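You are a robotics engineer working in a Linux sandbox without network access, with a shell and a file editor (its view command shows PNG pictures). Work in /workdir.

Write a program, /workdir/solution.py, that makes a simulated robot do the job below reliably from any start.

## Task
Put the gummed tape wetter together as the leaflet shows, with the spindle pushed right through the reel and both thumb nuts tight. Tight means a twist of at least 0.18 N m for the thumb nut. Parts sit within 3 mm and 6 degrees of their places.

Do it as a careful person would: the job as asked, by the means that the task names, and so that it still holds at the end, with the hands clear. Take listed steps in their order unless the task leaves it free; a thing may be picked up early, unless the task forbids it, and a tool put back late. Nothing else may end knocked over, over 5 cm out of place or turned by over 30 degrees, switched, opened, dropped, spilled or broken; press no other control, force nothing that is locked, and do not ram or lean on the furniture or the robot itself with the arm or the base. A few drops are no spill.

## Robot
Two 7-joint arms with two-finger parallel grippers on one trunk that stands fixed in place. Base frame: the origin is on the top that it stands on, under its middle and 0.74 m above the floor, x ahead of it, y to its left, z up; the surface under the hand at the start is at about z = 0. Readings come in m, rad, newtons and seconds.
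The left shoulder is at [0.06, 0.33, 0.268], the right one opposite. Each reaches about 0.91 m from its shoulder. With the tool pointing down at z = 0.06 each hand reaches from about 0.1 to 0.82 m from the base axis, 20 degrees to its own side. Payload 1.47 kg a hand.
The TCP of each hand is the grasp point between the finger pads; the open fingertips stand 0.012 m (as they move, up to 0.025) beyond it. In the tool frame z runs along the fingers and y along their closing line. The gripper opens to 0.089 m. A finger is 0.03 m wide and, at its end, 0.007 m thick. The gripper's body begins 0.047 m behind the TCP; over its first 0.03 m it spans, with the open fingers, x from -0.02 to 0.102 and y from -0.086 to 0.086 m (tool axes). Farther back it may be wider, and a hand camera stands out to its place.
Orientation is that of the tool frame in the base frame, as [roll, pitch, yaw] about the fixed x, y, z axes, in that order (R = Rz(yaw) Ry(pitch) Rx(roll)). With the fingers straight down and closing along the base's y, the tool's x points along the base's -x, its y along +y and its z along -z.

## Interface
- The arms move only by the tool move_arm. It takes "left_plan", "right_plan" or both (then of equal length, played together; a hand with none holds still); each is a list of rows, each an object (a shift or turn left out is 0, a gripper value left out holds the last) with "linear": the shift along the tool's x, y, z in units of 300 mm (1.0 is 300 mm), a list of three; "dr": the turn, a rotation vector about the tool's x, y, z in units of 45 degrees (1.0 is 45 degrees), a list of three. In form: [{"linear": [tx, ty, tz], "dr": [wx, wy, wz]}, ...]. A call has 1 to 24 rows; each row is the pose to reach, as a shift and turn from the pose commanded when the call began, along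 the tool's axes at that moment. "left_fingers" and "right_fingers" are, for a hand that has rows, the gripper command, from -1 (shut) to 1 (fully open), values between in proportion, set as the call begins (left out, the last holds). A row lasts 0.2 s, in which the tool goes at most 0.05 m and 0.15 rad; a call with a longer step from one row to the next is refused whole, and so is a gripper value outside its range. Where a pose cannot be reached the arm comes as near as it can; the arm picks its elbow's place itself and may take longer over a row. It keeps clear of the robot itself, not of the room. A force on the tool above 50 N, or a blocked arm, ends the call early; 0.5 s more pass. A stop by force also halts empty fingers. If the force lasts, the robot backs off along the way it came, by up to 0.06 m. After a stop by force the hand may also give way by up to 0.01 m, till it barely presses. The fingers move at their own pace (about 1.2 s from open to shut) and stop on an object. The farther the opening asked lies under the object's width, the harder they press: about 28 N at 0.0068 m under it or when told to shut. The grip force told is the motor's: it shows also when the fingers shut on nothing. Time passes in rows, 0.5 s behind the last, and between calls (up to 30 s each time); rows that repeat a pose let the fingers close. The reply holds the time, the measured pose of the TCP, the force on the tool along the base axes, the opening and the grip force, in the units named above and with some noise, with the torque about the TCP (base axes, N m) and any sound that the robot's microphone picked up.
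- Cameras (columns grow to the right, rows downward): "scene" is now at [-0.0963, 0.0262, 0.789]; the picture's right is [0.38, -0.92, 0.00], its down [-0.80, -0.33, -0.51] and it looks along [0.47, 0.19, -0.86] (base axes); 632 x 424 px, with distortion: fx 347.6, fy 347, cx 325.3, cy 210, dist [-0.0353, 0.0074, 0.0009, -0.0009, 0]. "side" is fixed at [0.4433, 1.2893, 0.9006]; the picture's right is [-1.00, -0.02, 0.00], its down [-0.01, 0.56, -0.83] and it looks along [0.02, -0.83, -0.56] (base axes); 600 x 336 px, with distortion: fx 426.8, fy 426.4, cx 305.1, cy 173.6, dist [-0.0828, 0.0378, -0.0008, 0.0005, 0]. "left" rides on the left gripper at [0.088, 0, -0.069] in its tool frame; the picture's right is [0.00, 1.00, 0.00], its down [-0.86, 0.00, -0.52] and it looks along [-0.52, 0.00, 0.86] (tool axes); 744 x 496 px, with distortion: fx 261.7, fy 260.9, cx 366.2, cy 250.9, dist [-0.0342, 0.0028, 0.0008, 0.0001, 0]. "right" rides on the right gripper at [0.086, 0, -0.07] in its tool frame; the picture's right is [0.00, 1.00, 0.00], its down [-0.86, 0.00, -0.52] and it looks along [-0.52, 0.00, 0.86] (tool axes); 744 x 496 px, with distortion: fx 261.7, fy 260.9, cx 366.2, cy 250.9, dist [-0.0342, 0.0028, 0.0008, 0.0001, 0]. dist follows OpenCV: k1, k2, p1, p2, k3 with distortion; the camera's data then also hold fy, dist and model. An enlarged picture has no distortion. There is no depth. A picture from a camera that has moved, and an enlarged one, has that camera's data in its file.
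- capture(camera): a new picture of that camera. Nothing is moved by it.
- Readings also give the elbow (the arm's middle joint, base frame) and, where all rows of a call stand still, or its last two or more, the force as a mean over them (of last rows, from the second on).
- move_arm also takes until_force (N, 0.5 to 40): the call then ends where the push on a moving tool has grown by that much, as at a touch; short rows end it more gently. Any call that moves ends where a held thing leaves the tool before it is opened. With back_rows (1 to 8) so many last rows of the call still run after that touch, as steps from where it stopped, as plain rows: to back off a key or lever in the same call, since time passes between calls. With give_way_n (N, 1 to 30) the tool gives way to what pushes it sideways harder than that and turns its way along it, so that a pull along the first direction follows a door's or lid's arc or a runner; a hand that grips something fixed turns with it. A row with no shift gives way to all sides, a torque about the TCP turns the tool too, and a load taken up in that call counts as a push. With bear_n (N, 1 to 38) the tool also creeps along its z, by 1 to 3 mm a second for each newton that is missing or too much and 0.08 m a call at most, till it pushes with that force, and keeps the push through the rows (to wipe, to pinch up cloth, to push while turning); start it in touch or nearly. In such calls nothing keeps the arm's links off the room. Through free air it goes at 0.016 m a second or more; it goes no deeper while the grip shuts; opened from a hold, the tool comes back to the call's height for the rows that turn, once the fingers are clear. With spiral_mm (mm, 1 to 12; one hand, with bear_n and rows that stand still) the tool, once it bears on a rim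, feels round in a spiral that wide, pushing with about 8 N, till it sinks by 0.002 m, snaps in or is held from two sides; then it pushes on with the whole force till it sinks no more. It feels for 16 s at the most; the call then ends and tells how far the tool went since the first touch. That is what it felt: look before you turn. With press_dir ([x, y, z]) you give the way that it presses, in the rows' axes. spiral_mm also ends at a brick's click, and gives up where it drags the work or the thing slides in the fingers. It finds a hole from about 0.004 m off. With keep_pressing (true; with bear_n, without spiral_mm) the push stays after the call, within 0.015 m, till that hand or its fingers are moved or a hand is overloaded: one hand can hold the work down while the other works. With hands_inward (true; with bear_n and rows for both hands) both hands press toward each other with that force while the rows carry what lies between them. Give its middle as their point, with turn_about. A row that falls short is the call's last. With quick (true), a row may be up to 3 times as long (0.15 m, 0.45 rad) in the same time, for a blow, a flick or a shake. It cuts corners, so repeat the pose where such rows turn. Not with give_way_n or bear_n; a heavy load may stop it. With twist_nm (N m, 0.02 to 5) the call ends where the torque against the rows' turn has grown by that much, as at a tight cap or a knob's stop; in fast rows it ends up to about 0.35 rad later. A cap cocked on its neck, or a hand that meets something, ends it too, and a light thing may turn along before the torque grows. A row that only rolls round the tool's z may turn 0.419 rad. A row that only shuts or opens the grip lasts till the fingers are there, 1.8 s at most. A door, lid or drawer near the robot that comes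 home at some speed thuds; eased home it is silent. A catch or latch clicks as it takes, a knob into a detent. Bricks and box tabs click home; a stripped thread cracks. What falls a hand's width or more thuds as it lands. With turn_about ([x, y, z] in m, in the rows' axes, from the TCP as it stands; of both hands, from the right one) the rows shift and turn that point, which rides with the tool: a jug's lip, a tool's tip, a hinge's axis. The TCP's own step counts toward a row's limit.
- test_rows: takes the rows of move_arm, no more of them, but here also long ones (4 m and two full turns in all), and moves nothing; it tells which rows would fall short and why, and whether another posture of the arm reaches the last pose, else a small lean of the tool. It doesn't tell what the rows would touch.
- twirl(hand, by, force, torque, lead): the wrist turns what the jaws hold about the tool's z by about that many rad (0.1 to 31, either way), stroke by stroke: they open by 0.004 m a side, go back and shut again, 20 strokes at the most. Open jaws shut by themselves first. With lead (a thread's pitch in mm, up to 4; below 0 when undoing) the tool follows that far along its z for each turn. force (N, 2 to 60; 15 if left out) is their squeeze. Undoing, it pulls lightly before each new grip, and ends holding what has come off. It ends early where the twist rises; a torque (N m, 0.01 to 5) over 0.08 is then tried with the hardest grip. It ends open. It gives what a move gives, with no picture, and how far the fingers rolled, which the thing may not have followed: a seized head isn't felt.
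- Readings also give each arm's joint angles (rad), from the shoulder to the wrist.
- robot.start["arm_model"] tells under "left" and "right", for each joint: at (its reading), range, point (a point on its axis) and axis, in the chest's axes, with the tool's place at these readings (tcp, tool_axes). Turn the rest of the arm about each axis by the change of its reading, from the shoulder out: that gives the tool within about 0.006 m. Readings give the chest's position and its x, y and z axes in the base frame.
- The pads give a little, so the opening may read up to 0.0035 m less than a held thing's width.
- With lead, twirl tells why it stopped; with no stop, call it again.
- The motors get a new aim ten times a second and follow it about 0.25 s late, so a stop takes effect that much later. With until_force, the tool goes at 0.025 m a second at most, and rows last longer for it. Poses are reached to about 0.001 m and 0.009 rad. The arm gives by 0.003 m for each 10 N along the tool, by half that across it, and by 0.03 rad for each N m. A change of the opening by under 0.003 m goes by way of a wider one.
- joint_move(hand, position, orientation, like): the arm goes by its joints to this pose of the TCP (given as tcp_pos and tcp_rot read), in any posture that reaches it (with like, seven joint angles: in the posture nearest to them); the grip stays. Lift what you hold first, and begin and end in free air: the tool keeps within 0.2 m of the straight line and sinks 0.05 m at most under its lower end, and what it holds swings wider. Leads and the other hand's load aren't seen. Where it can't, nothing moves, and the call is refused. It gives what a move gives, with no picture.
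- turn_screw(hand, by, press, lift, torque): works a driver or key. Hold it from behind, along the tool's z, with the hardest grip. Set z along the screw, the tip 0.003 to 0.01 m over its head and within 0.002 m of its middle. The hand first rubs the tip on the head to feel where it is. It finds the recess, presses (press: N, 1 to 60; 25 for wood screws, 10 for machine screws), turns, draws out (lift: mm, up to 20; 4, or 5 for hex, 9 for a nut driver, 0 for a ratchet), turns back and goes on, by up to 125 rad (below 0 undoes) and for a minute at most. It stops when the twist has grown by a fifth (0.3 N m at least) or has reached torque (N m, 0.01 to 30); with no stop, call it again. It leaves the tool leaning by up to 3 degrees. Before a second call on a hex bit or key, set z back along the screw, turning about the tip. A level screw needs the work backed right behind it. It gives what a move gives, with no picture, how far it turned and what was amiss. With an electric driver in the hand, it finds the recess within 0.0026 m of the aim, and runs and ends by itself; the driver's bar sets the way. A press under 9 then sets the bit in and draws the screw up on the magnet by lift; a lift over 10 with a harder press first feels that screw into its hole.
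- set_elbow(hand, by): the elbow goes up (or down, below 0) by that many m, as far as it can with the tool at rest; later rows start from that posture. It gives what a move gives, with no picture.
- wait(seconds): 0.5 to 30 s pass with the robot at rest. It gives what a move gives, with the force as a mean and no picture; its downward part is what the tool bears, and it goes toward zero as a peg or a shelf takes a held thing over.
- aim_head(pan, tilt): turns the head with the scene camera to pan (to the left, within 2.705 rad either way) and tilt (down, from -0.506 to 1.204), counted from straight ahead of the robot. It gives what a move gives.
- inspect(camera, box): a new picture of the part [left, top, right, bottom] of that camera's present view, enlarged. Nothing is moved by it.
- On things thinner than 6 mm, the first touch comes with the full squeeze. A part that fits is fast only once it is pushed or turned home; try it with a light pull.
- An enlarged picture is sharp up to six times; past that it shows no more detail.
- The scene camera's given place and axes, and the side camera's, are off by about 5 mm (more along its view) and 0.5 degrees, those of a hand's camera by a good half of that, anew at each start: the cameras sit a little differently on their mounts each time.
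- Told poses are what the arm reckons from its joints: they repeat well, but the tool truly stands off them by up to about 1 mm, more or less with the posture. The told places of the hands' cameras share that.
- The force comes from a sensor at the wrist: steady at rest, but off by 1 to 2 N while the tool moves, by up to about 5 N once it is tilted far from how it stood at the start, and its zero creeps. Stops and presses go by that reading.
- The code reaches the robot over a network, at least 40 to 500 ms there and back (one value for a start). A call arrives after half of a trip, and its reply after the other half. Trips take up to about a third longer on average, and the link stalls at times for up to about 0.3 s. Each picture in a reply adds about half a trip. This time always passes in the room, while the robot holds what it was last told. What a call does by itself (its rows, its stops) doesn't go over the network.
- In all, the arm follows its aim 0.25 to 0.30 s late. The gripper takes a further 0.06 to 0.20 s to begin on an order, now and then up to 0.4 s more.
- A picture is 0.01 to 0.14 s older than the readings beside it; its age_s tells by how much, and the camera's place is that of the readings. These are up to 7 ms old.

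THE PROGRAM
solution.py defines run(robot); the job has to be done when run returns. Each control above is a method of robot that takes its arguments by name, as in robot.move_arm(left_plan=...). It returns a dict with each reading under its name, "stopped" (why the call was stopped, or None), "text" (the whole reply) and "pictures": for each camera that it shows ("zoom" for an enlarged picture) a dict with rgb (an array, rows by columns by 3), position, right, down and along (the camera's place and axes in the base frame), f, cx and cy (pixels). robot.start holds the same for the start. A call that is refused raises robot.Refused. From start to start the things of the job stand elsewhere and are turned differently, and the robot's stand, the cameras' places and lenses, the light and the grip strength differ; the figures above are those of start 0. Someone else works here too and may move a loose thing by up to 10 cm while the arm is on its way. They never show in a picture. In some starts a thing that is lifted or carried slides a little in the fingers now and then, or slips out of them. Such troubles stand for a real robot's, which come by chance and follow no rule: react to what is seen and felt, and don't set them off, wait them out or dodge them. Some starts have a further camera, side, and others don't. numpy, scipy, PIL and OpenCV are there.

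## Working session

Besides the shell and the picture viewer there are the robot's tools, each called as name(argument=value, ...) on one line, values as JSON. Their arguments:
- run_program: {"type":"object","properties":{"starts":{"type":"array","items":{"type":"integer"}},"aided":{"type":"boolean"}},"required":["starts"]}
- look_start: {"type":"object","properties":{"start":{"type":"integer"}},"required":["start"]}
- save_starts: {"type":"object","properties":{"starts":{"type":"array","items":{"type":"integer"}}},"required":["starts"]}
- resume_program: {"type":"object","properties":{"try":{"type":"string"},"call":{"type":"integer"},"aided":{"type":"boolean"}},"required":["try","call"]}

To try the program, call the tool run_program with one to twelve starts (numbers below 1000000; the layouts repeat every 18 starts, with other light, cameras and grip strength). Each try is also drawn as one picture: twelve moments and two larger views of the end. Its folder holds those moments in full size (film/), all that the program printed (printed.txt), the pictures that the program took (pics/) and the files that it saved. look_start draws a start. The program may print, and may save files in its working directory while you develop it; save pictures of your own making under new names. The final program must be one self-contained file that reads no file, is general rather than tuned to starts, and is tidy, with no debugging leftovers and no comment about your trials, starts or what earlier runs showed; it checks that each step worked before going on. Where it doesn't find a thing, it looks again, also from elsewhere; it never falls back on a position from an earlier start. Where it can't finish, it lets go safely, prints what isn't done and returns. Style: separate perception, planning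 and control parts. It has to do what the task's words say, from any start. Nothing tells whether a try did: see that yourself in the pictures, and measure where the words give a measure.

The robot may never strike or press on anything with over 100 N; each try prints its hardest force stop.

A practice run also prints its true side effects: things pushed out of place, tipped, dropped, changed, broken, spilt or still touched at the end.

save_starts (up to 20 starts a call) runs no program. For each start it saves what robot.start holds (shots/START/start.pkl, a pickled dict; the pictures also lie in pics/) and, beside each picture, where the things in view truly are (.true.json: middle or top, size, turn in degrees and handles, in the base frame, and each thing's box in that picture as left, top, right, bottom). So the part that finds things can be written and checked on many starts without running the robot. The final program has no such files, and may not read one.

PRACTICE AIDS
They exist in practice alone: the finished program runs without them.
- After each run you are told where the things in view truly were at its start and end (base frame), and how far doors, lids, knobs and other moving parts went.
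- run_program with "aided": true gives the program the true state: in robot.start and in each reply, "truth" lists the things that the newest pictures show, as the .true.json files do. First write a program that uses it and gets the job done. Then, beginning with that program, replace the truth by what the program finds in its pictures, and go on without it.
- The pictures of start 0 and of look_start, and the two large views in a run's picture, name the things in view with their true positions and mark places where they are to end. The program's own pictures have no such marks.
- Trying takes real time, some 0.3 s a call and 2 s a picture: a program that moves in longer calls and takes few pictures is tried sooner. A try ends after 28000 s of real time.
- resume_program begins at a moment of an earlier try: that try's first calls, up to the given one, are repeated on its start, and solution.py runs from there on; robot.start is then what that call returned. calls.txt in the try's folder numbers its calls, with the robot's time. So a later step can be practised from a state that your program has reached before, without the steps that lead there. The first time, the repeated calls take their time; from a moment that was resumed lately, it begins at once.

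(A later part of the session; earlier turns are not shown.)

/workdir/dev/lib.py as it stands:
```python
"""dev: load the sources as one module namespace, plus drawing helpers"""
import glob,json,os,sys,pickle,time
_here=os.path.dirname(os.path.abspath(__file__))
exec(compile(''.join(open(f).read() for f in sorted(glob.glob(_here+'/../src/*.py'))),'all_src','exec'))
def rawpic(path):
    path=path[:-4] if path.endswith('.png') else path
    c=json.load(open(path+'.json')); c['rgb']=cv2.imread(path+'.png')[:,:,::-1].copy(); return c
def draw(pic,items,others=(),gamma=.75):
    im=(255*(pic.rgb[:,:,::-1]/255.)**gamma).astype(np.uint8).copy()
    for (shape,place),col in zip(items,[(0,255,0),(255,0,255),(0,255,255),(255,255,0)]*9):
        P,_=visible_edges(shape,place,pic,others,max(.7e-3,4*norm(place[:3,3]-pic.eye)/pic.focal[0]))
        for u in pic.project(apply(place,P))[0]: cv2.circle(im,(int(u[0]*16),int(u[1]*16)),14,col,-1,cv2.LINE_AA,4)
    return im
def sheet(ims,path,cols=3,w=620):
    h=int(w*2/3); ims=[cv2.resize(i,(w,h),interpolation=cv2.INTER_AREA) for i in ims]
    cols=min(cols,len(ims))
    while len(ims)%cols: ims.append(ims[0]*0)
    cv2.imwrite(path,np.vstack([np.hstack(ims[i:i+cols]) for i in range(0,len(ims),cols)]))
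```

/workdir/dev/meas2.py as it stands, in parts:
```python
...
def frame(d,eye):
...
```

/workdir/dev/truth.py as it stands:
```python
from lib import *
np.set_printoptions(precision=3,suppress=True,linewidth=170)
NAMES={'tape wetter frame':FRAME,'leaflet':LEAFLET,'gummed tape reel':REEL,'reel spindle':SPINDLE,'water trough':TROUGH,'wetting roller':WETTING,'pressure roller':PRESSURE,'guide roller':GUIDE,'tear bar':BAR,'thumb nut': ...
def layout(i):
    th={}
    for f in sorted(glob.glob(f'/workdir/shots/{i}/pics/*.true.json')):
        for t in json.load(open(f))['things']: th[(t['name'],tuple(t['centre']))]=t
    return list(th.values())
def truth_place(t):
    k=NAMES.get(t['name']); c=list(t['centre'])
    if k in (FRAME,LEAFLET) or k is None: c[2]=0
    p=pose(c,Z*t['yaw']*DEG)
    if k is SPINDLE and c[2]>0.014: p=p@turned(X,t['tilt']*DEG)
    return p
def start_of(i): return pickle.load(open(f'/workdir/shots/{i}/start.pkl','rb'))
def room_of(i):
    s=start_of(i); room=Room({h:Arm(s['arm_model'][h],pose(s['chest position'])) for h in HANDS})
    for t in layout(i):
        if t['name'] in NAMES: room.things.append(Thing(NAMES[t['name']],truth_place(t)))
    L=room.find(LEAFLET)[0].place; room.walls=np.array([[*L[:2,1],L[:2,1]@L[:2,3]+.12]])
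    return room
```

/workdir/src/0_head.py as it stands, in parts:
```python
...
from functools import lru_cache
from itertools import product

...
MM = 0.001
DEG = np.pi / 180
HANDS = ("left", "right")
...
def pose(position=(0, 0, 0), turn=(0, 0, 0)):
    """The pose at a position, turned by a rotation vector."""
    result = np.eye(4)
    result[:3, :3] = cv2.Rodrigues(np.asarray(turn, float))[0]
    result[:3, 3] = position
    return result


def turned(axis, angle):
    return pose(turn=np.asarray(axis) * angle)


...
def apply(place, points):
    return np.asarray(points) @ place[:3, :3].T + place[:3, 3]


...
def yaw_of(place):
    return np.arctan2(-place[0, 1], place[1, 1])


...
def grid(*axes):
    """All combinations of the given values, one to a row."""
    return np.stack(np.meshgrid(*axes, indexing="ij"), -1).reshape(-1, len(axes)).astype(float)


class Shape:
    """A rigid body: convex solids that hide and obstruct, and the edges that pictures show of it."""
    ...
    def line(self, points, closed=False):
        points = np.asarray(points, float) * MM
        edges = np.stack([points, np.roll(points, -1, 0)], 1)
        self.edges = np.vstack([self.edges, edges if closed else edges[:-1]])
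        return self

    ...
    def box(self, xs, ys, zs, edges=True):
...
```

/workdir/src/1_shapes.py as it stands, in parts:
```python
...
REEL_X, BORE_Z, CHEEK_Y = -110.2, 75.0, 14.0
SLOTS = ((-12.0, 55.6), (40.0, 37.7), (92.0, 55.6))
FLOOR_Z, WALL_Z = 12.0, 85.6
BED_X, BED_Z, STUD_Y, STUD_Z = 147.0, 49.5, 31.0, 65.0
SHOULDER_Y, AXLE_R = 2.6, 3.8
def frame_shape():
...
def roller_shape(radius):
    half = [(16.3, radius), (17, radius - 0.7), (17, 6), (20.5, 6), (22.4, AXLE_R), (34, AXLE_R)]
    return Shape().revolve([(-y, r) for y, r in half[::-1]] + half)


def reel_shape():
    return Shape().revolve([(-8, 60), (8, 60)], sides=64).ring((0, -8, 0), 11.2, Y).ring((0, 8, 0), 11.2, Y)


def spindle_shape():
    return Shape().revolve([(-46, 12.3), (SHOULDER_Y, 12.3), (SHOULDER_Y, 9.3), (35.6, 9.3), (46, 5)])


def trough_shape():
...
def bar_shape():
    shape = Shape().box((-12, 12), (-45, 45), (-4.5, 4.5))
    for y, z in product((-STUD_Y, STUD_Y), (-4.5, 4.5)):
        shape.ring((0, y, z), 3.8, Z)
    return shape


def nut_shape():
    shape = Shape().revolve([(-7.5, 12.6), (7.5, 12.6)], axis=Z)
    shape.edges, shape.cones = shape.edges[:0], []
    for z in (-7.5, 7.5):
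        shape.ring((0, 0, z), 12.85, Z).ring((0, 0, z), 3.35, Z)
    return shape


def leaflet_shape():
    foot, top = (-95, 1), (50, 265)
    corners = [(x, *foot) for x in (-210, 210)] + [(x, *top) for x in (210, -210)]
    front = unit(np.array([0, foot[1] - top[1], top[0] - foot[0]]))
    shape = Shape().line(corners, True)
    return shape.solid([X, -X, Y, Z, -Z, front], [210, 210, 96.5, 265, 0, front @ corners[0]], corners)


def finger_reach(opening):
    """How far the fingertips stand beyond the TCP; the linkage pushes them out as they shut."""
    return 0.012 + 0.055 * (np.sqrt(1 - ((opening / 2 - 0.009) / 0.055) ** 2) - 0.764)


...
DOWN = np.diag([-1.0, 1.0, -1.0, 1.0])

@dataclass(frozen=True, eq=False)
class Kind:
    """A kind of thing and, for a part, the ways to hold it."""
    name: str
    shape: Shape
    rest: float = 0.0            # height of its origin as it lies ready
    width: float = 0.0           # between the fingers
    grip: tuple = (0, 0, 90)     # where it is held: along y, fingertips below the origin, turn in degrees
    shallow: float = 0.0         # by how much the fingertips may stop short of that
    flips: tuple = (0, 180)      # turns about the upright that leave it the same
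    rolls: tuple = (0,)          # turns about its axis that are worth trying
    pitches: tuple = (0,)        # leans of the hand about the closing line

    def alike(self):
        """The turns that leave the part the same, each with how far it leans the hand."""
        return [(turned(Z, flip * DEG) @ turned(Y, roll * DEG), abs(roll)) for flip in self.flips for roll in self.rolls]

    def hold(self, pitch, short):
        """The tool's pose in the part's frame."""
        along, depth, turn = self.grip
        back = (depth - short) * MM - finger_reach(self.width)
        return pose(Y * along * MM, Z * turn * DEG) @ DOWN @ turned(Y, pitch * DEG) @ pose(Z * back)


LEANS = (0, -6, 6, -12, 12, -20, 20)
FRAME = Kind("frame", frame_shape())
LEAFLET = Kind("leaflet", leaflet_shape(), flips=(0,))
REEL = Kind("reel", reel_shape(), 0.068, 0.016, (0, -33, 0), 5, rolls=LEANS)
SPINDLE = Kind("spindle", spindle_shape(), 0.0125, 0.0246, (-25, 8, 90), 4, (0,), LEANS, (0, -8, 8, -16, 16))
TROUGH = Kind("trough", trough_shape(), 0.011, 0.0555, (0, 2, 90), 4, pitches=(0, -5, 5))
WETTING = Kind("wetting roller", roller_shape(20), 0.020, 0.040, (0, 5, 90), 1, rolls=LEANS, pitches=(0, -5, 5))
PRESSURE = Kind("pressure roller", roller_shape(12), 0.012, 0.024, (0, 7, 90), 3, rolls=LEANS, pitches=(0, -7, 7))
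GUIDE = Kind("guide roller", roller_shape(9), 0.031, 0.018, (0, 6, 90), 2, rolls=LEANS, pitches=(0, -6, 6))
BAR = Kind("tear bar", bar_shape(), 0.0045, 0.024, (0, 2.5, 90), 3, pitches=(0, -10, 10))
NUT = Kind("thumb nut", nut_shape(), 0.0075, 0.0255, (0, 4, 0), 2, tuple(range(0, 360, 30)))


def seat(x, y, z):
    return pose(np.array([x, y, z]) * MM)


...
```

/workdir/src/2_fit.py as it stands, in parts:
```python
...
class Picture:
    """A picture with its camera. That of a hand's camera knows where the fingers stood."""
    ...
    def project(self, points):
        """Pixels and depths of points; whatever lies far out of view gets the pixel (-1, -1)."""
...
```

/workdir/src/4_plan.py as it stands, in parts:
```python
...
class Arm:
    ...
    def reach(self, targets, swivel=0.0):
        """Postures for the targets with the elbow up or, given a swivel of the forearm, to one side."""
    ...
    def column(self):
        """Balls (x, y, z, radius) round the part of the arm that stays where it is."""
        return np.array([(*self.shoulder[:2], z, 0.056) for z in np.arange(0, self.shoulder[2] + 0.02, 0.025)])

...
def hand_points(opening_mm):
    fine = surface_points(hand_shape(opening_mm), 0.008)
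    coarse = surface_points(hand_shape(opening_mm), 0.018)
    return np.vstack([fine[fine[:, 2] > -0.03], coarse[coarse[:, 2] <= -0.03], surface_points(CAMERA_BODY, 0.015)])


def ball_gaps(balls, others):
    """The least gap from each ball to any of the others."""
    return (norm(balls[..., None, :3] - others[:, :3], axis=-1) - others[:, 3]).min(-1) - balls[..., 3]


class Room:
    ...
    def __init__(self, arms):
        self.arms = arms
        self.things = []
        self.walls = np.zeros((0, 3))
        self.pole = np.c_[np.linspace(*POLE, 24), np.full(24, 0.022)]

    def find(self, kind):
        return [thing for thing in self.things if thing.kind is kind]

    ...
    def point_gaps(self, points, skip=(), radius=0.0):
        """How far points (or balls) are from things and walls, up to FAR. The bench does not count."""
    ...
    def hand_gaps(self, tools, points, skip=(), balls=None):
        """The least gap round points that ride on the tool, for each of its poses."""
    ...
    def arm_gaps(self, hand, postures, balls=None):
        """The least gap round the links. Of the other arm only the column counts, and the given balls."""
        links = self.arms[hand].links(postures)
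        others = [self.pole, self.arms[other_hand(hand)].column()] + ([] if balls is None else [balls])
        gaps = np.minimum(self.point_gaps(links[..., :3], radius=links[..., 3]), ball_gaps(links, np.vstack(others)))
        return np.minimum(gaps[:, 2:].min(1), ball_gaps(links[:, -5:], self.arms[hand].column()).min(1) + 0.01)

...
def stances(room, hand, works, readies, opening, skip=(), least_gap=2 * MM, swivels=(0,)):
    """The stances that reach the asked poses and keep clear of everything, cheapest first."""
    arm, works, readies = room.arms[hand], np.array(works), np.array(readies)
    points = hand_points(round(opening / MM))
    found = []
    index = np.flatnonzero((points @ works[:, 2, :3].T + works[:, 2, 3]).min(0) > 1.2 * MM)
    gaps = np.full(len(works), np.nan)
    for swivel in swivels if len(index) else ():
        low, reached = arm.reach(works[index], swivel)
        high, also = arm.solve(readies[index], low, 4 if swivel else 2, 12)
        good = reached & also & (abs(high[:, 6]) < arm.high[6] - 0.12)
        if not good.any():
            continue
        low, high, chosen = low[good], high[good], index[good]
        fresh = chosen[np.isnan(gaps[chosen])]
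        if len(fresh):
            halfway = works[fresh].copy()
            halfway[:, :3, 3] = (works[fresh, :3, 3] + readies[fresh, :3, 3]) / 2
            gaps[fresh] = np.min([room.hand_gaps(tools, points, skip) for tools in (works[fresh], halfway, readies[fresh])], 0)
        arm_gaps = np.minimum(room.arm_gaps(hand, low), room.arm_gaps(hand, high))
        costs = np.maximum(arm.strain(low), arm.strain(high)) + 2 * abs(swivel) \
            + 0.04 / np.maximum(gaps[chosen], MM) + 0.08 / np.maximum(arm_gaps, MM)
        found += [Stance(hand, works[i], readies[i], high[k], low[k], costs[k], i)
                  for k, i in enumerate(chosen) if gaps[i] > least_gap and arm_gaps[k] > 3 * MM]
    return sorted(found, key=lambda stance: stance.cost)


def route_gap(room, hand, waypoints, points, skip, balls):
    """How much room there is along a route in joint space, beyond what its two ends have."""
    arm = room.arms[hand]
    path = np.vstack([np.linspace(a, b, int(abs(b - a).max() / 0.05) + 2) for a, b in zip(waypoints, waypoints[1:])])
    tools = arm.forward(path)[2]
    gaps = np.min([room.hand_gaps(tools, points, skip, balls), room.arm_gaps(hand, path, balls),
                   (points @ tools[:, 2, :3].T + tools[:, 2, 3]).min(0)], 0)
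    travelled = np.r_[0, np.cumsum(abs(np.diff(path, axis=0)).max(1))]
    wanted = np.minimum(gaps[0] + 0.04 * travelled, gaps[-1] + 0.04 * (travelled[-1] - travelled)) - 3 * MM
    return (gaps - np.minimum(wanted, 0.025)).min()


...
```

View /workdir/tmp/m.png

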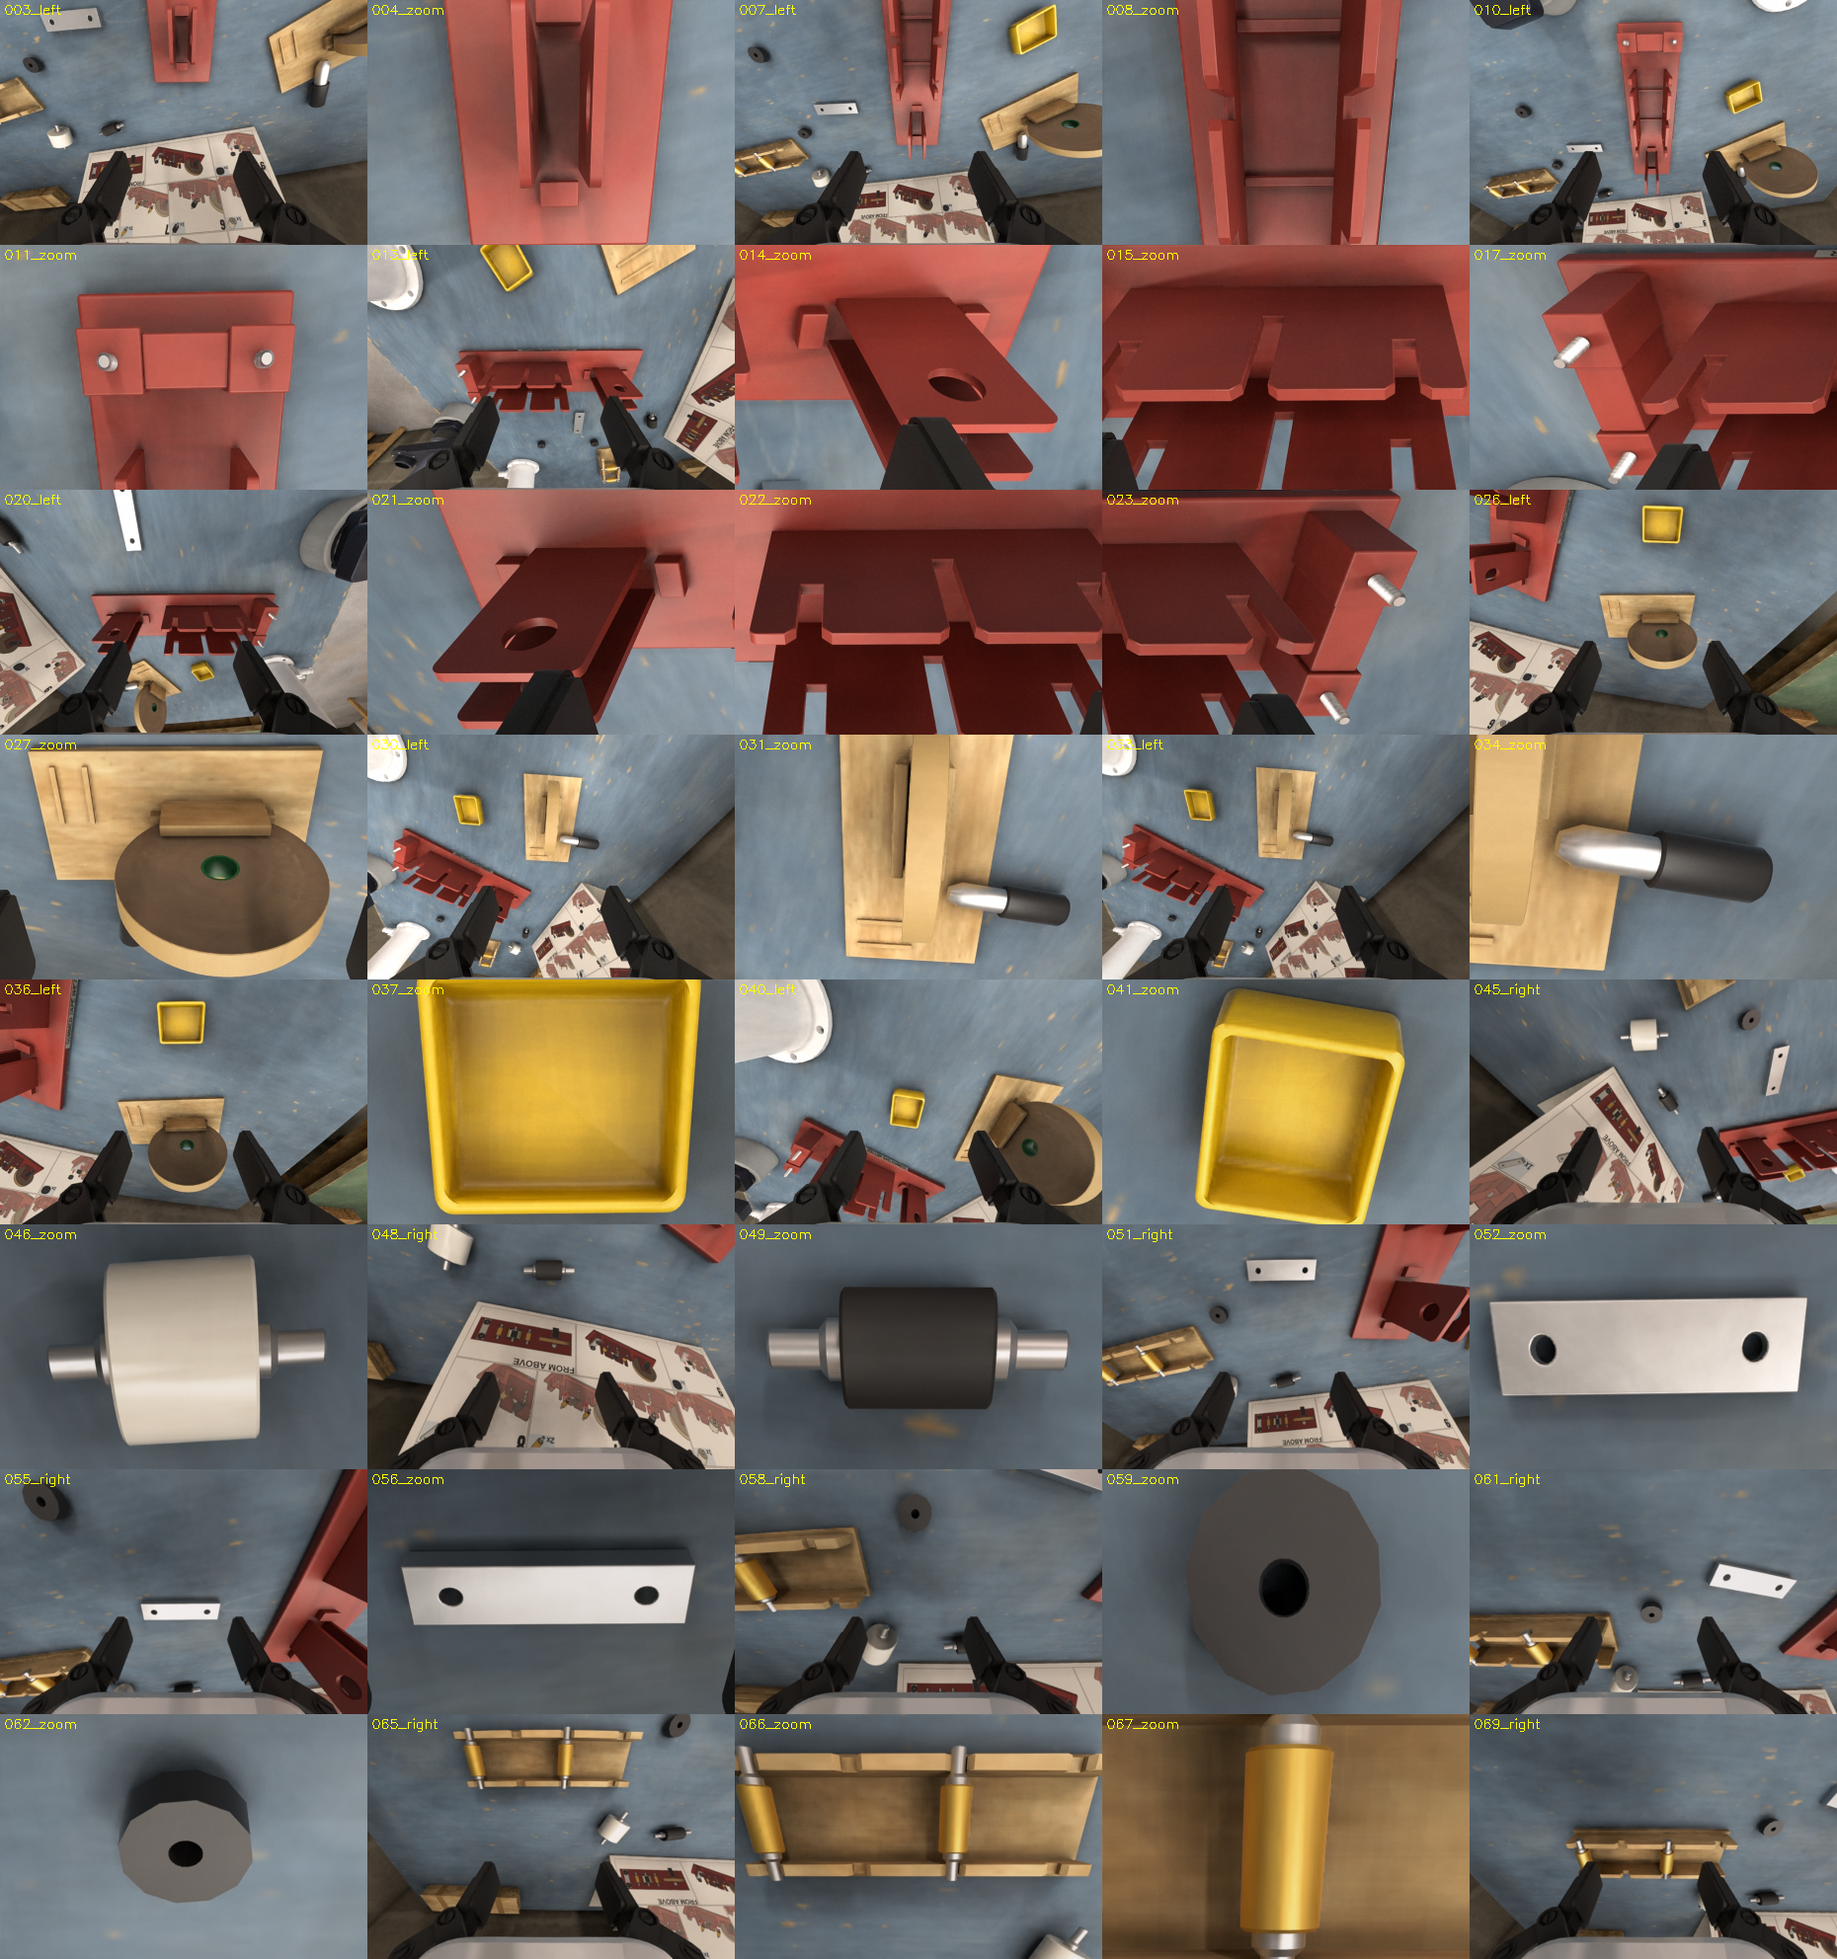

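```bash
cd /workdir; cat > dev/t3.py <<'EOF'
from truth import *
cases=[(17,(0.177,-0.173)),(4,(0.233,-0.361)),(11,(0.273,-0.332)),(1,(0.123,-0.023)),(10,(0.093,0.059)),(4,(0.249,-0.161)),(6,(0.157,-0.211)),(5,(0.232,-0.306)),(6,(0.124,-0.015)),(9,(0.222,0.083)),(14,(0.097,-0.036))]
for i,xy in cases:
    room=room_of(i); th=min(room.things,key=lambda t:norm(t.place[:2,3]-xy)); kind=th.kind
    print('--',i,kind.name,xy,round(yaw_of(th.place)/DEG))
    if i==17: print(room.arms['right'].low,room.arms['right'].high)
    for hand in HANDS:
        arm=room.arms[hand]
        al=[a for a,l in kind.alike() if l==0][::3 if kind is NUT else 1]
        W=np.array([th.place@a@kind.hold(0,0) for a in al])
        q,ok=arm.reach(W); pts=hand_points(round((kind.width+.014)/MM))
        links=arm.links(q)
        print(hand,ok,'q4',q[:,3].round(2),'q6',q[:,5].round(2),'q7',q[:,6].round(1),'hand',room.hand_gaps(W,pts,[th]),'arm',room.arm_gaps(hand,q),'own',ball_gaps(links[:,-5:],arm.column()).min(1))
EOF
cd dev; python t3.py
```

```text
-- 17 thumb nut (0.177, -0.173) 108
[-3.054 -2.025 -3.054 -0.052 -3.054 -1.658 -3.054] [3.054 2.059 3.054 3.159 3.054 3.107 3.054]
left [ True  True False  True] q4 [2.06 2.06 2.06 2.06] q6 [0.63 0.63 0.63 0.63] q7 [ 0.1  1.7 -3.1 -1.5] hand [0.048 0.06  0.048 0.052] arm [0.06 0.06 0.06 0.06] own [0.334 0.334 0.334 0.334]
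right [False False False False] q4 [3.1 3.1 3.1 3.1] q6 [0.5 0.5 0.5 0.5] q7 [ 2.2  0.6 -1.  -2.5] hand [0.048 0.06  0.048 0.052] arm [0.056 0.056 0.056 0.056] own [0.046 0.046 0.046 0.046]
-- 4 thumb nut (0.233, -0.361) -18
left [ True  True  True  True] q4 [0.8  0.79 0.79 0.8 ] q6 [1.18 1.18 1.18 1.18] q7 [-2.1 -0.6  1.   2.6] hand [0.007 0.029 0.06  0.029] arm [0.017 0.017 0.018 0.018] own [0.529 0.529 0.529 0.529]
right [False False False False] q4 [3.1 3.1 3.1 3.1] q6 [0.69 0.68 0.68 0.68] q7 [-3.   1.7  0.1 -1.4] hand [0.007 0.029 0.06  0.029] arm [0.054 0.054 0.054 0.054] own [0.044 0.044 0.044 0.044]
-- 11 thumb nut (0.273, -0.332) -80
left [False  True  True  True] q4 [1. 1. 1. 1.] q6 [1.08 1.08 1.08 1.08] q7 [ 3.  -1.7 -0.1  1.4] hand [0.029 0.021 0.029 0.021] arm [0.059 0.059 0.059 0.059] own [0.513 0.513 0.513 0.513]
right [False False False False] q4 [3.1 3.1 3.1 3.1] q6 [0.43 0.43 0.43 0.43] q7 [-1.8  3.   1.4 -0.2] hand [0.029 0.021 0.029 0.021] arm [0.057 0.057 0.057 0.057] own [0.047 0.047 0.047 0.047]
-- 1 thumb nut (0.123, -0.023) 171
left [ True  True  True  True] q4 [2.65 2.65 2.65 2.65] q6 [0.42 0.42 0.42 0.42] q7 [ 1.2  2.8 -1.9 -0.3] hand [-0.002 -0.018 -0.021 -0.018] arm [0.005 0.005 0.005 0.005] own [0.177 0.177 0.177 0.177]
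right [ True  True  True False] q4 [2.81 2.81 2.81 2.81] q6 [0.39 0.39 0.39 0.39] q7 [ 1.5 -0.  -1.6  3.1] hand [-0.002 -0.018 -0.021 -0.018] arm [0.005 0.005 0.005 0.005] own [0.132 0.132 0.132 0.132]
-- 10 thumb nut (0.093, 0.059) 53
left [ True  True  True  True] q4 [2.95 2.95 2.95 2.95] q6 [0.38 0.38 0.38 0.38] q7 [-0.8  0.8  2.4 -2.3] hand [-0.021 -0.021 -0.003 -0.021] arm [-0.006 -0.006 -0.006 -0.006] own [0.092 0.092 0.092 0.092]
right [ True  True  True  True] q4 [2.54 2.54 2.54 2.54] q6 [0.45 0.45 0.45 0.45] q7 [-2.6  2.1  0.6 -1. ] hand [-0.021 -0.021 -0.003 -0.021] arm [-0.006 -0.006 -0.006 -0.006] own [0.208 0.208 0.208 0.208]
-- 4 trough (0.249, -0.161) 86
left [ True  True] q4 [2.01 2.02] q6 [0.65 0.65] q7 [ 1.1 -2. ] hand [0.011 0.02 ] arm [0.045 0.046] own [0.343 0.343]
right [ True  True] q4 [3.01 3.01] q6 [0.39 0.39] q7 [ 0.8 -2.3] hand [0.011 0.02 ] arm [0.045 0.046] own [0.073 0.073]
-- 6 trough (0.157, -0.211) -2
left [ True  True] q4 [1.91 1.91] q6 [0.69 0.69] q7 [-0.2  2.9] hand [0.017 0.017] arm [0.034 0.034] own [0.367 0.367]
right [False False] q4 [3.1 3.1] q6 [1.65 1.65] q7 [ 2.5 -0.6] hand [0.017 0.017] arm [0.024 0.024] own [0.014 0.014]
-- 5 tear bar (0.232, -0.306) 177
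left [ True  True] q4 [1.31 1.31] q6 [0.94 0.94] q7 [ 2.8 -0.3] hand [0.035 0.035] arm [0.04 0.04] own [0.476 0.476]
right [False False] q4 [3.1 3.1] q6 [0.71 0.71] q7 [-1.4  1.8] hand [0.035 0.035] arm [0.054 0.054] own [0.044 0.044]
-- 6 spindle (0.124, -0.015) -105
left [ True] q4 [2.72] q6 [0.41] q7 [-1.9] hand [-0.02] arm [-0.005] own [0.159]
right [ True] q4 [2.77] q6 [0.4] q7 [-1.4] hand [-0.02] arm [-0.005] own [0.142]
-- 9 pressure roller (0.222, 0.083) 159
left [ True  True] q4 [2.87 2.87] q6 [0.38 0.38] q7 [ 2.2 -0.9] hand [-0.005 -0.005] arm [0.011 0.011] own [0.114 0.114]
right [ True False] q4 [2.35 2.35] q6 [0.52 0.52] q7 [-0.   3.1] hand [-0.005 -0.005] arm [0.011 0.011] own [0.261 0.261]
-- 14 wetting roller (0.097, -0.036) -49
left [ True  True] q4 [2.62 2.62] q6 [0.46 0.46] q7 [-1.   2.2] hand [-0.029 -0.029] arm [0.004 0.004] own [0.186 0.186]
right [ True  True] q4 [2.87 2.87] q6 [0.43 0.43] q7 [-2.4  0.7] hand [-0.029 -0.029] arm [0.004 0.004] own [0.115 0.115]
```

```bash
cd /workdir; cat > dev/t4.py <<'EOF'
from truth import *
# top-down ortho views of rack and holder at several heights, from run 004
for t in layout(17): print(t['name'],t['centre'],t['yaw'])
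def ortho(pic,place,z,w,h,s=4):
    g=grid(np.arange(-h/2,h/2,1/s),np.arange(-w/2,w/2,1/s))
    P=apply(place,np.c_[g[:,1],-g[:,0],np.full(len(g),z)]*MM)
    u=pic.project(P)[0].reshape(int(h*s),int(w*s),2).astype(np.float32)
    im=cv2.remap(pic.rgb[:,:,::-1],u,None,cv2.INTER_LINEAR).copy()
    for x in range(-int(w/2)//20*20,int(w/2),20):
        cv2.line(im,(int((x+w/2)*s),0),(int((x+w/2)*s),12),(0,255,0)); cv2.putText(im,str(x),(int((x+w/2)*s),24),0,.4,(0,255,0))
    for y in range(-int(h/2)//10*10,int(h/2),10):
        cv2.line(im,(0,int((h/2-y)*s)),(12,int((h/2-y)*s)),(0,255,0)); cv2.putText(im,str(y),(14,int((h/2-y)*s)+4),0,.4,(0,255,0))
    return im
L={t['name']:truth_place(t) for t in layout(17)}
d='/workdir/runs/004_start17/pics/'
ims=[ortho(Picture(rawpic(d+'066_zoom')),L['roller rack'],36,260,130,3),ortho(Picture(rawpic(d+'069_right')),L['roller rack'],36,260,130,3),
ortho(Picture(rawpic(d+'031_zoom')),L['reel holder'],40,260,130,3),ortho(Picture(rawpic(d+'027_zoom')),L['reel holder'],8,260,130,3)]
cv2.imwrite('../tmp/m.png',np.vstack([np.hstack(ims[:2]),np.hstack(ims[2:])]))
EOF
cd dev; python t4.py
```

```text
tape wetter frame [0.265, 0.09, 0.048] 167.0
gummed tape reel [0.41, 0.336, 0.068] -71.0
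reel spindle [0.495, 0.304, 0.016] 101.0
water trough [0.25, 0.279, 0.011] 107.0
wetting roller [0.489, -0.248, 0.02] 67.0
guide roller [0.389, -0.343, 0.031] -88.0
pressure roller [0.5, -0.126, 0.012] -170.0
guide roller [0.393, -0.457, 0.031] -88.0
tear bar [0.304, -0.093, 0.005] 169.0
thumb nut [0.177, -0.173, 0.008] 108.0
thumb nut [0.343, -0.2, 0.008] -68.0
reel holder [0.418, 0.312, 0.02] -71.0
leaflet [0.662, -0.021, 0.133] -92.0
roller rack [0.39, -0.364, 0.018] -88.0
```

View /workdir/tmp/m.png

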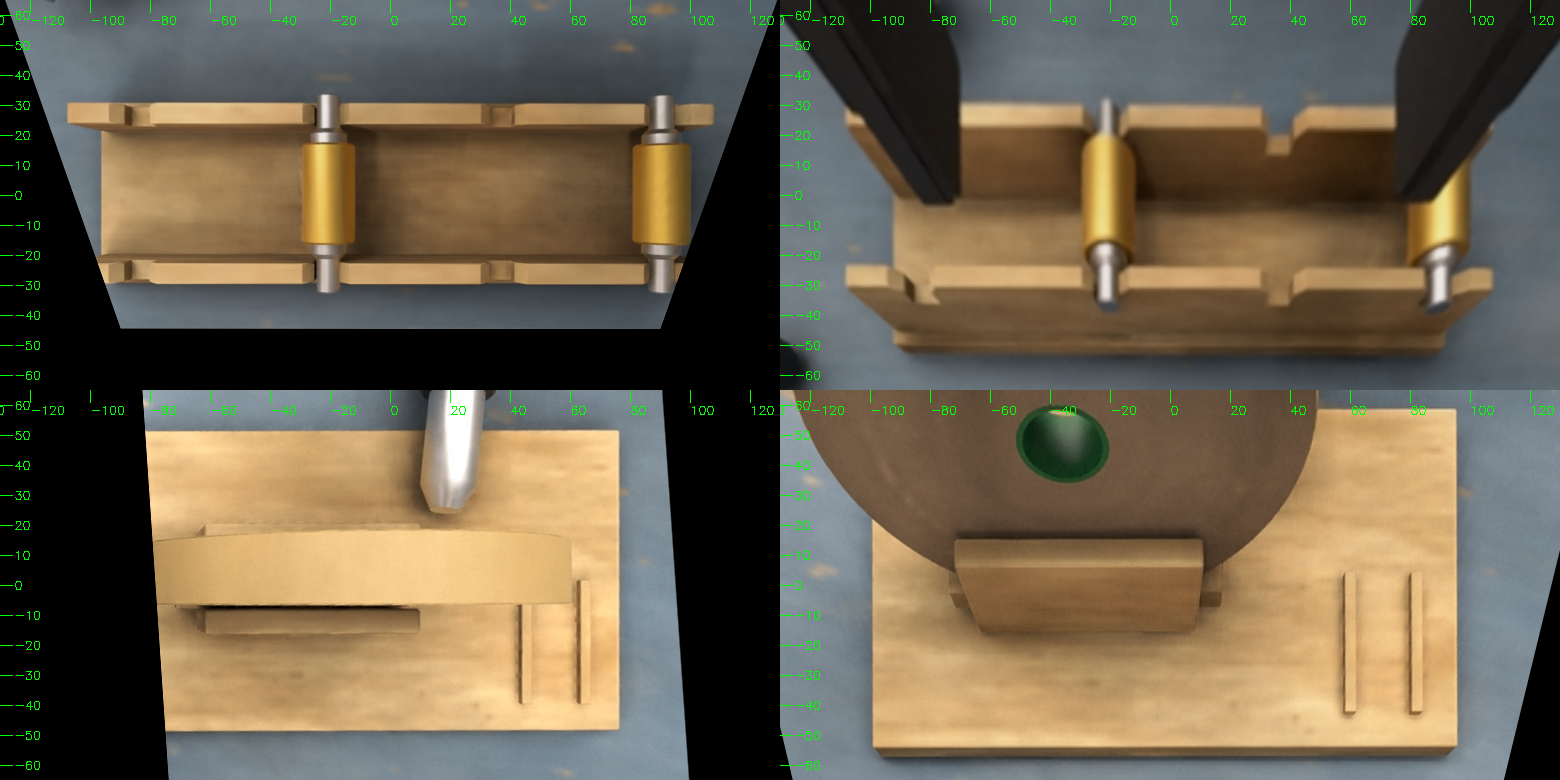

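```bash
cd /workdir; python - <<'EOF'
import re
s=open('src/1_shapes.py').read()
i=s.index('def finger_reach')
s=s[:i]+'''def holder_shape():
    return Shape().box((-95, 95), (-55, 55), (0.5, 8)).box((-60, 10), (10, 18), (8, 40)).box((-60, 10), (-18, -10), (8, 40))


def rack_shape():
    shape = Shape().box((-112, 112), (-35, 35), (0.5, 6))
    return shape.box((-110, 110), (23.5, 30), (6, 36)).box((-110, 110), (-30, -23.5), (6, 36))


'''+s[i:]
i=s.index('@dataclass(frozen=True, eq=False)')
s=s[:i]+'''@dataclass(frozen=True, eq=False)
class Kind:
    """A kind of thing and, for a part, the ways to hold it."""
    name: str
    shape: Shape
    rest: float = 0.0            # height of its origin as it lies on the bench
    width: float = 0.0           # between the fingers
    grip: tuple = (0, 0, 90)     # where it is held: along y, fingertips below the origin, turn in degrees
    shallow: float = 0.0         # by how much the fingertips may stop short of that
    flips: tuple = (0, 180)      # turns about the upright that leave it the same
    rolls: tuple = (0,)          # turns about its axis that are worth trying

    def alike(self):
        """The turns that leave the part the same."""
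        return np.array([turned(Z, flip * DEG) @ turned(Y, roll * DEG) for flip in self.flips for roll in self.rolls])

    def hold(self, pitch, short, height):
        """The tool's pose in the part's frame, leaning by the pitch, with the fingertips off the bench."""
        along, depth, turn = self.grip
        depth = min(depth - short, (height / MM - 2 - 15.5 * np.sin(abs(pitch) * DEG)) / np.cos(pitch * DEG))
        back = depth * MM - finger_reach(self.width)
        return pose(Y * along * MM, Z * turn * DEG) @ DOWN @ turned(Y, pitch * DEG) @ pose(Z * back)


LEANS = (0, -6, 6, -12, 12, -20, 20, -30, 30)
FRAME = Kind("frame", frame_shape())
LEAFLET = Kind("leaflet", leaflet_shape(), flips=(0,))
HOLDER = Kind("reel holder", holder_shape())
RACK = Kind("roller rack", rack_shape())
BUNDLE = Kind("bundle", Shape().box((-119, 119), (-36, 36), (0.5, 32)))
REEL = Kind("reel", reel_shape(), 0.060, 0.016, (0, -33, 0), 5, rolls=LEANS)
SPINDLE = Kind("spindle", spindle_shape(), 0.0125, 0.0246, (-25, 8, 90), 4, (0,), LEANS)
TROUGH = Kind("trough", trough_shape(), 0.011, 0.0555, (0, 2, 90), 4)
WETTING = Kind("wetting roller", roller_shape(20), 0.020, 0.040, (0, 5, 90), 1, rolls=LEANS)
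PRESSURE = Kind("pressure roller", roller_shape(12), 0.012, 0.024, (0, 7, 90), 3, rolls=LEANS)
GUIDE = Kind("guide roller", roller_shape(9), 0.009, 0.018, (0, 6, 90), 2, rolls=LEANS)
BAR = Kind("tear bar", bar_shape(), 0.0045, 0.024, (0, 2.5, 90), 3)
NUT = Kind("thumb nut", nut_shape(), 0.0075, 0.0255, (0, 4, 0), 2, tuple(range(0, 360, 30)))


@dataclass(frozen=True, eq=False)
class Step:
    """A step of the leaflet: a part, where it sits in the frame, and how it gets there."""
    kind: Kind
    at: tuple
    travel: float                # how far it goes in after the first touch is possible
    way_out: tuple = (0, 0, 1)

    def seat(self, frame):
        return frame @ pose(np.array(self.at) * MM)


STEPS = (
    Step(REEL, (REEL_X, 0, FLOOR_Z + 60), 84),
    Step(SPINDLE, (REEL_X, -CHEEK_Y - SHOULDER_Y, BORE_Z), 43.5, (0, -1, 0)),
    Step(TROUGH, (SLOTS[1][0], 0, FLOOR_Z + 11), 74),
    Step(WETTING, (SLOTS[1][0], 0, SLOTS[1][1] + AXLE_R), 50),
    Step(PRESSURE, (SLOTS[1][0], 0, SLOTS[1][1] + AXLE_R + 32), 18),
    Step(GUIDE, (SLOTS[0][0], 0, SLOTS[0][1] + AXLE_R), 32),
    Step(GUIDE, (SLOTS[2][0], 0, SLOTS[2][1] + AXLE_R), 32),
    Step(BAR, (BED_X, 0, BED_Z + 4.5), 15.5),
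    Step(NUT, (BED_X, -STUD_Y, BED_Z + 16.5), 6.5),
    Step(NUT, (BED_X, STUD_Y, BED_Z + 16.5), 6.5),
)


@dataclass(eq=False)
class Thing:
    kind: Kind
    place: np.ndarray
    step: Step = None            # the step that has put it into the frame
'''
open('src/1_shapes.py','w').write(s)

s=open('src/4_plan.py').read()
s=s.replace('''            + 0.04 / np.maximum(gaps[chosen], MM) + 0.08 / np.maximum(arm_gaps, MM)
''','''            + 0.04 / np.maximum(gaps[chosen], MM) + 0.08 / np.maximum(arm_gaps, MM) \\
            + 10 * np.arccos(np.clip(-works[chosen, 2, 2], -1, 1))
''')
i=s.index('def route_gap')
s=s[:i]+'''HOVER, CLEAR = 0.09, 0.035       # how far off the hand stands ready to pick, and a part to go in
PICK_PLAY, PUT_PLAY = 0.014, 0.008   # how much wider than the part the fingers stand then
SWIVELS = (0, -0.7, 0.7, -1.4, 1.4)


@dataclass(eq=False)
class Goal:
    """Where a part is to be put, and the straight way out of there."""
    place: np.ndarray
    way_out: np.ndarray
    travel: float
    step: Step = None


def goal_of(step, frame):
    return Goal(step.seat(frame), frame[:3, :3] @ step.way_out, step.travel * MM, step)


def plan_picks(room, hand, thing, hold):
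    works = thing.place @ thing.kind.alike() @ hold
    return stances(room, hand, works, works @ pose(-HOVER * Z), thing.kind.width + PICK_PLAY, [thing], swivels=SWIVELS)


def plan_puts(room, hand, thing, hold, goal):
    works = goal.place @ thing.kind.alike() @ hold
    readies = pose(goal.way_out * (goal.travel + CLEAR)) @ works
    return stances(room, hand, works, readies, thing.kind.width + PUT_PLAY, [thing], MM, SWIVELS)


@dataclass(eq=False)
class Transfer:
    hold: np.ndarray
    pick: Stance
    put: Stance
    goal: Goal
    cost: float


def holds_of(thing, pitches):
    """The ways to hold a part, each with a cost: upright and deep ones first."""
    kind = thing.kind
    return [(kind.hold(pitch, short, thing.place[2, 3]), 0.1 * abs(pitch) + 3 * (short > 0))
            for pitch in pitches for short in (0, kind.shallow)]


def plan_transfer(room, thing, goal, shun=()):
    """The best way to bring a part to its goal in one grip, if there is one."""
    best = None
    pitches = (0,) if thing.kind in (REEL, NUT) and goal.step else LEANS[:5]
    for (hold, cost), hand in product(holds_of(thing, pitches), HANDS):
        cost += 8 * shun.count(hand)
        if best and best.cost < best.put.cost + cost + 3:
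            continue
        puts = plan_puts(room, hand, thing, hold, goal)
        picks = plan_picks(room, hand, thing, hold) if puts else []
        if picks and (best is None or cost + picks[0].cost + puts[0].cost < best.cost):
            best = Transfer(hold, picks[0], puts[0], goal, cost + picks[0].cost + puts[0].cost)
    return best


def free_goals(room, thing, near):
    """Places on the bench with room for a hand all round, the nearest first."""
    spots = room.spots
    gaps = np.min([room.point_gaps(spots + (0, 0, z), [thing], 0.03) for z in (0.01, 0.08)], 0)
    off_columns = np.min([norm(spots[:, :2] - arm.shoulder[:2], axis=1) for arm in room.arms.values()], 0)
    merit = 8 * gaps + 4 * np.minimum(off_columns, 0.3) + 4 * np.minimum(norm(spots, axis=1), 0.22) \\
        - norm(spots[:, :2] - near[:2], axis=1)
    merit[gaps < 0.015] = -np.inf
    while merit.max() > -np.inf:
        spot = spots[merit.argmax()]
        merit[norm(spots - spot, axis=1) < 0.06] = -np.inf
        for turn in (0,) if thing.kind is NUT else (0, 90, -90, 180)[:4 // len(thing.kind.flips)]:
            yield Goal(pose(spot + Z * thing.kind.rest, Z * (yaw_of(thing.place) + turn * DEG)), Z, 0.02)


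def plan_relay(room, thing, goal):
    """A transfer to a free place on the bench from where the part can go on to its goal."""
    picks = [(cost + found[0].cost, hold, found[0]) for (hold, cost), hand in product(holds_of(thing, LEANS), HANDS)
             for found in [plan_picks(room, hand, thing, hold)] if found]
    picks = sorted(picks, key=lambda pick: pick[0])
    best, lying = None, thing.place
    for stop in islice(free_goals(room, thing, lying[:3, 3]), 24 if picks else 0):
        thing.place = stop.place
        onward = plan_transfer(room, thing, goal)
        thing.place = lying
        for cost, hold, pick in picks[:6] if onward else ():
            puts = plan_puts(room, pick.hand, thing, hold, stop)
            if puts and (best is None or cost + puts[0].cost + onward.cost < best.cost):
                best = Transfer(hold, pick, puts[0], stop, cost + puts[0].cost + onward.cost)
        if best and best.put.cost < 10 + best.pick.cost / 2 and onward and onward.pick.cost < 6:
            break
    return best


'''+s[i:]
s=s.replace('''        self.walls = np.zeros((0, 3))
''','''        self.walls = np.zeros((0, 3))    # each as its normal's x and y, and its distance from the origin
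        self.spots = np.zeros((0, 3))    # points well inside the bench top
''')
open('src/4_plan.py','w').write(s)
s=open('src/0_head.py').read()
s=s.replace('from itertools import product','from itertools import islice, product')
open('src/0_head.py','w').write(s)
s=open('dev/truth.py').read()
s=s.replace("'thumb nut':NUT}","'thumb nut':NUT,'reel holder':HOLDER,'roller rack':RACK,'taped trimmings bundle':BUNDLE}").replace("if k in (FRAME,LEAFLET) or k is None","if k is None or k.width==0")
s=s.replace("    return room\n","""    if not room.find(HOLDER): room.things.append(Thing(HOLDER,room.find(REEL)[0].place@pose((.025,0,-.068))))
    g=grid(np.arange(0,.8,.02),np.arange(-.6,.6,.02),[0]); l=apply(inv(L),g)
    room.spots=g[(l[:,1]<0)&(l[:,1]>-.5)&(abs(l[:,0])<.45)]
    return room
""")
open('dev/truth.py','w').write(s)
EOF
cat > dev/t2.py <<'EOF'
from truth import *
for i in map(int,sys.argv[1:]):
    room=room_of(i); F=room.find(FRAME)[0].place; t0=time.time(); out=f'-- {i}\n'
    for step in STEPS:
        th=[t for t in room.find(step.kind) if t.step is None][0]; goal=goal_of(step,F)
        t=plan_transfer(room,th,goal)
        def d(t): return f'{t.pick.hand} pick {t.pick.cost:.1f} lean {np.arccos(-t.pick.work[2,2])/DEG:.0f} sw {t.pick.posture[4]:.1f} put {t.put.cost:.1f} lean {np.arccos(min(1,-t.put.work[2,2]))/DEG:.0f} total {t.cost:.1f}' if t else None
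        if not t or t.cost>24: out+=f'{step.kind.name:16} {th.place[:2,3]} {d(t)}\n'
        if not t:
            r=plan_relay(room,th,goal); out+=f'     relay {d(r)} {r and r.goal.place[:2,3]}\n'
        th.step=step; th.place=goal.place
    print(out+f'{time.time()-t0:.0f} s',flush=True)
EOF
cd dev; export OMP_NUM_THREADS=1 OPENBLAS_NUM_THREADS=1; (python t2.py 0 1 2 3 4 5 6 7 8 > ../tmp/a.txt 2>&1 &  python t2.py 9 10 11 12 13 14 15 16 17 > ../tmp/b.txt 2>&1; wait); cat ../tmp/a.txt ../tmp/b.txt
```

```text
-- 0
17 s
-- 1
thumb nut        [ 0.123 -0.023] None
     relay left pick 7.7 lean 12 sw 0.2 put 4.2 lean 12 total 27.0 [ 0.32 -0.16]
35 s
-- 2
26 s
-- 3
28 s
-- 4
spindle          [ 0.14  -0.012] right pick 13.1 lean 13 sw 0.2 put 10.8 lean 6 total 27.5
trough           [ 0.249 -0.161] None
     relay left pick 9.4 lean 20 sw -0.5 put 5.7 lean 20 total 34.8 [ 0.34 -0.28]
36 s
-- 5
tear bar         [ 0.232 -0.306] None
     relay left pick 2.8 lean 0 sw -0.0 put 2.4 lean 0 total 18.4 [ 0.34 -0.26]
43 s
-- 6
spindle          [ 0.124 -0.015] None
     relay right pick 10.9 lean 30 sw 0.6 put 12.0 lean 30 total 42.9 [ 0.16 -0.02]
trough           [ 0.157 -0.211] None
     relay None None
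65 s
-- 7
25 s
-- 8
24 s
-- 9
pressure roller  [0.222 0.083] None
     relay None None
30 s
-- 10
thumb nut        [0.093 0.059] None
     relay right pick 8.8 lean 20 sw 0.0 put 5.5 lean 20 total 27.6 [ 0.26 -0.1 ]
37 s
-- 11
thumb nut        [ 0.273 -0.332] None
     relay right pick 4.1 lean 6 sw 0.0 put 3.2 lean 6 total 19.6 [ 0.36 -0.36]
40 s
-- 12
20 s
-- 13
32 s
-- 14
wetting roller   [ 0.097 -0.036] None
     relay None None
34 s
-- 15
31 s
-- 16
29 s
-- 17
thumb nut        [ 0.177 -0.173] None
     relay left pick 2.0 lean 0 sw 0.0 put 2.0 lean 0 total 15.3 [ 0.26 -0.1 ]
29 s
```

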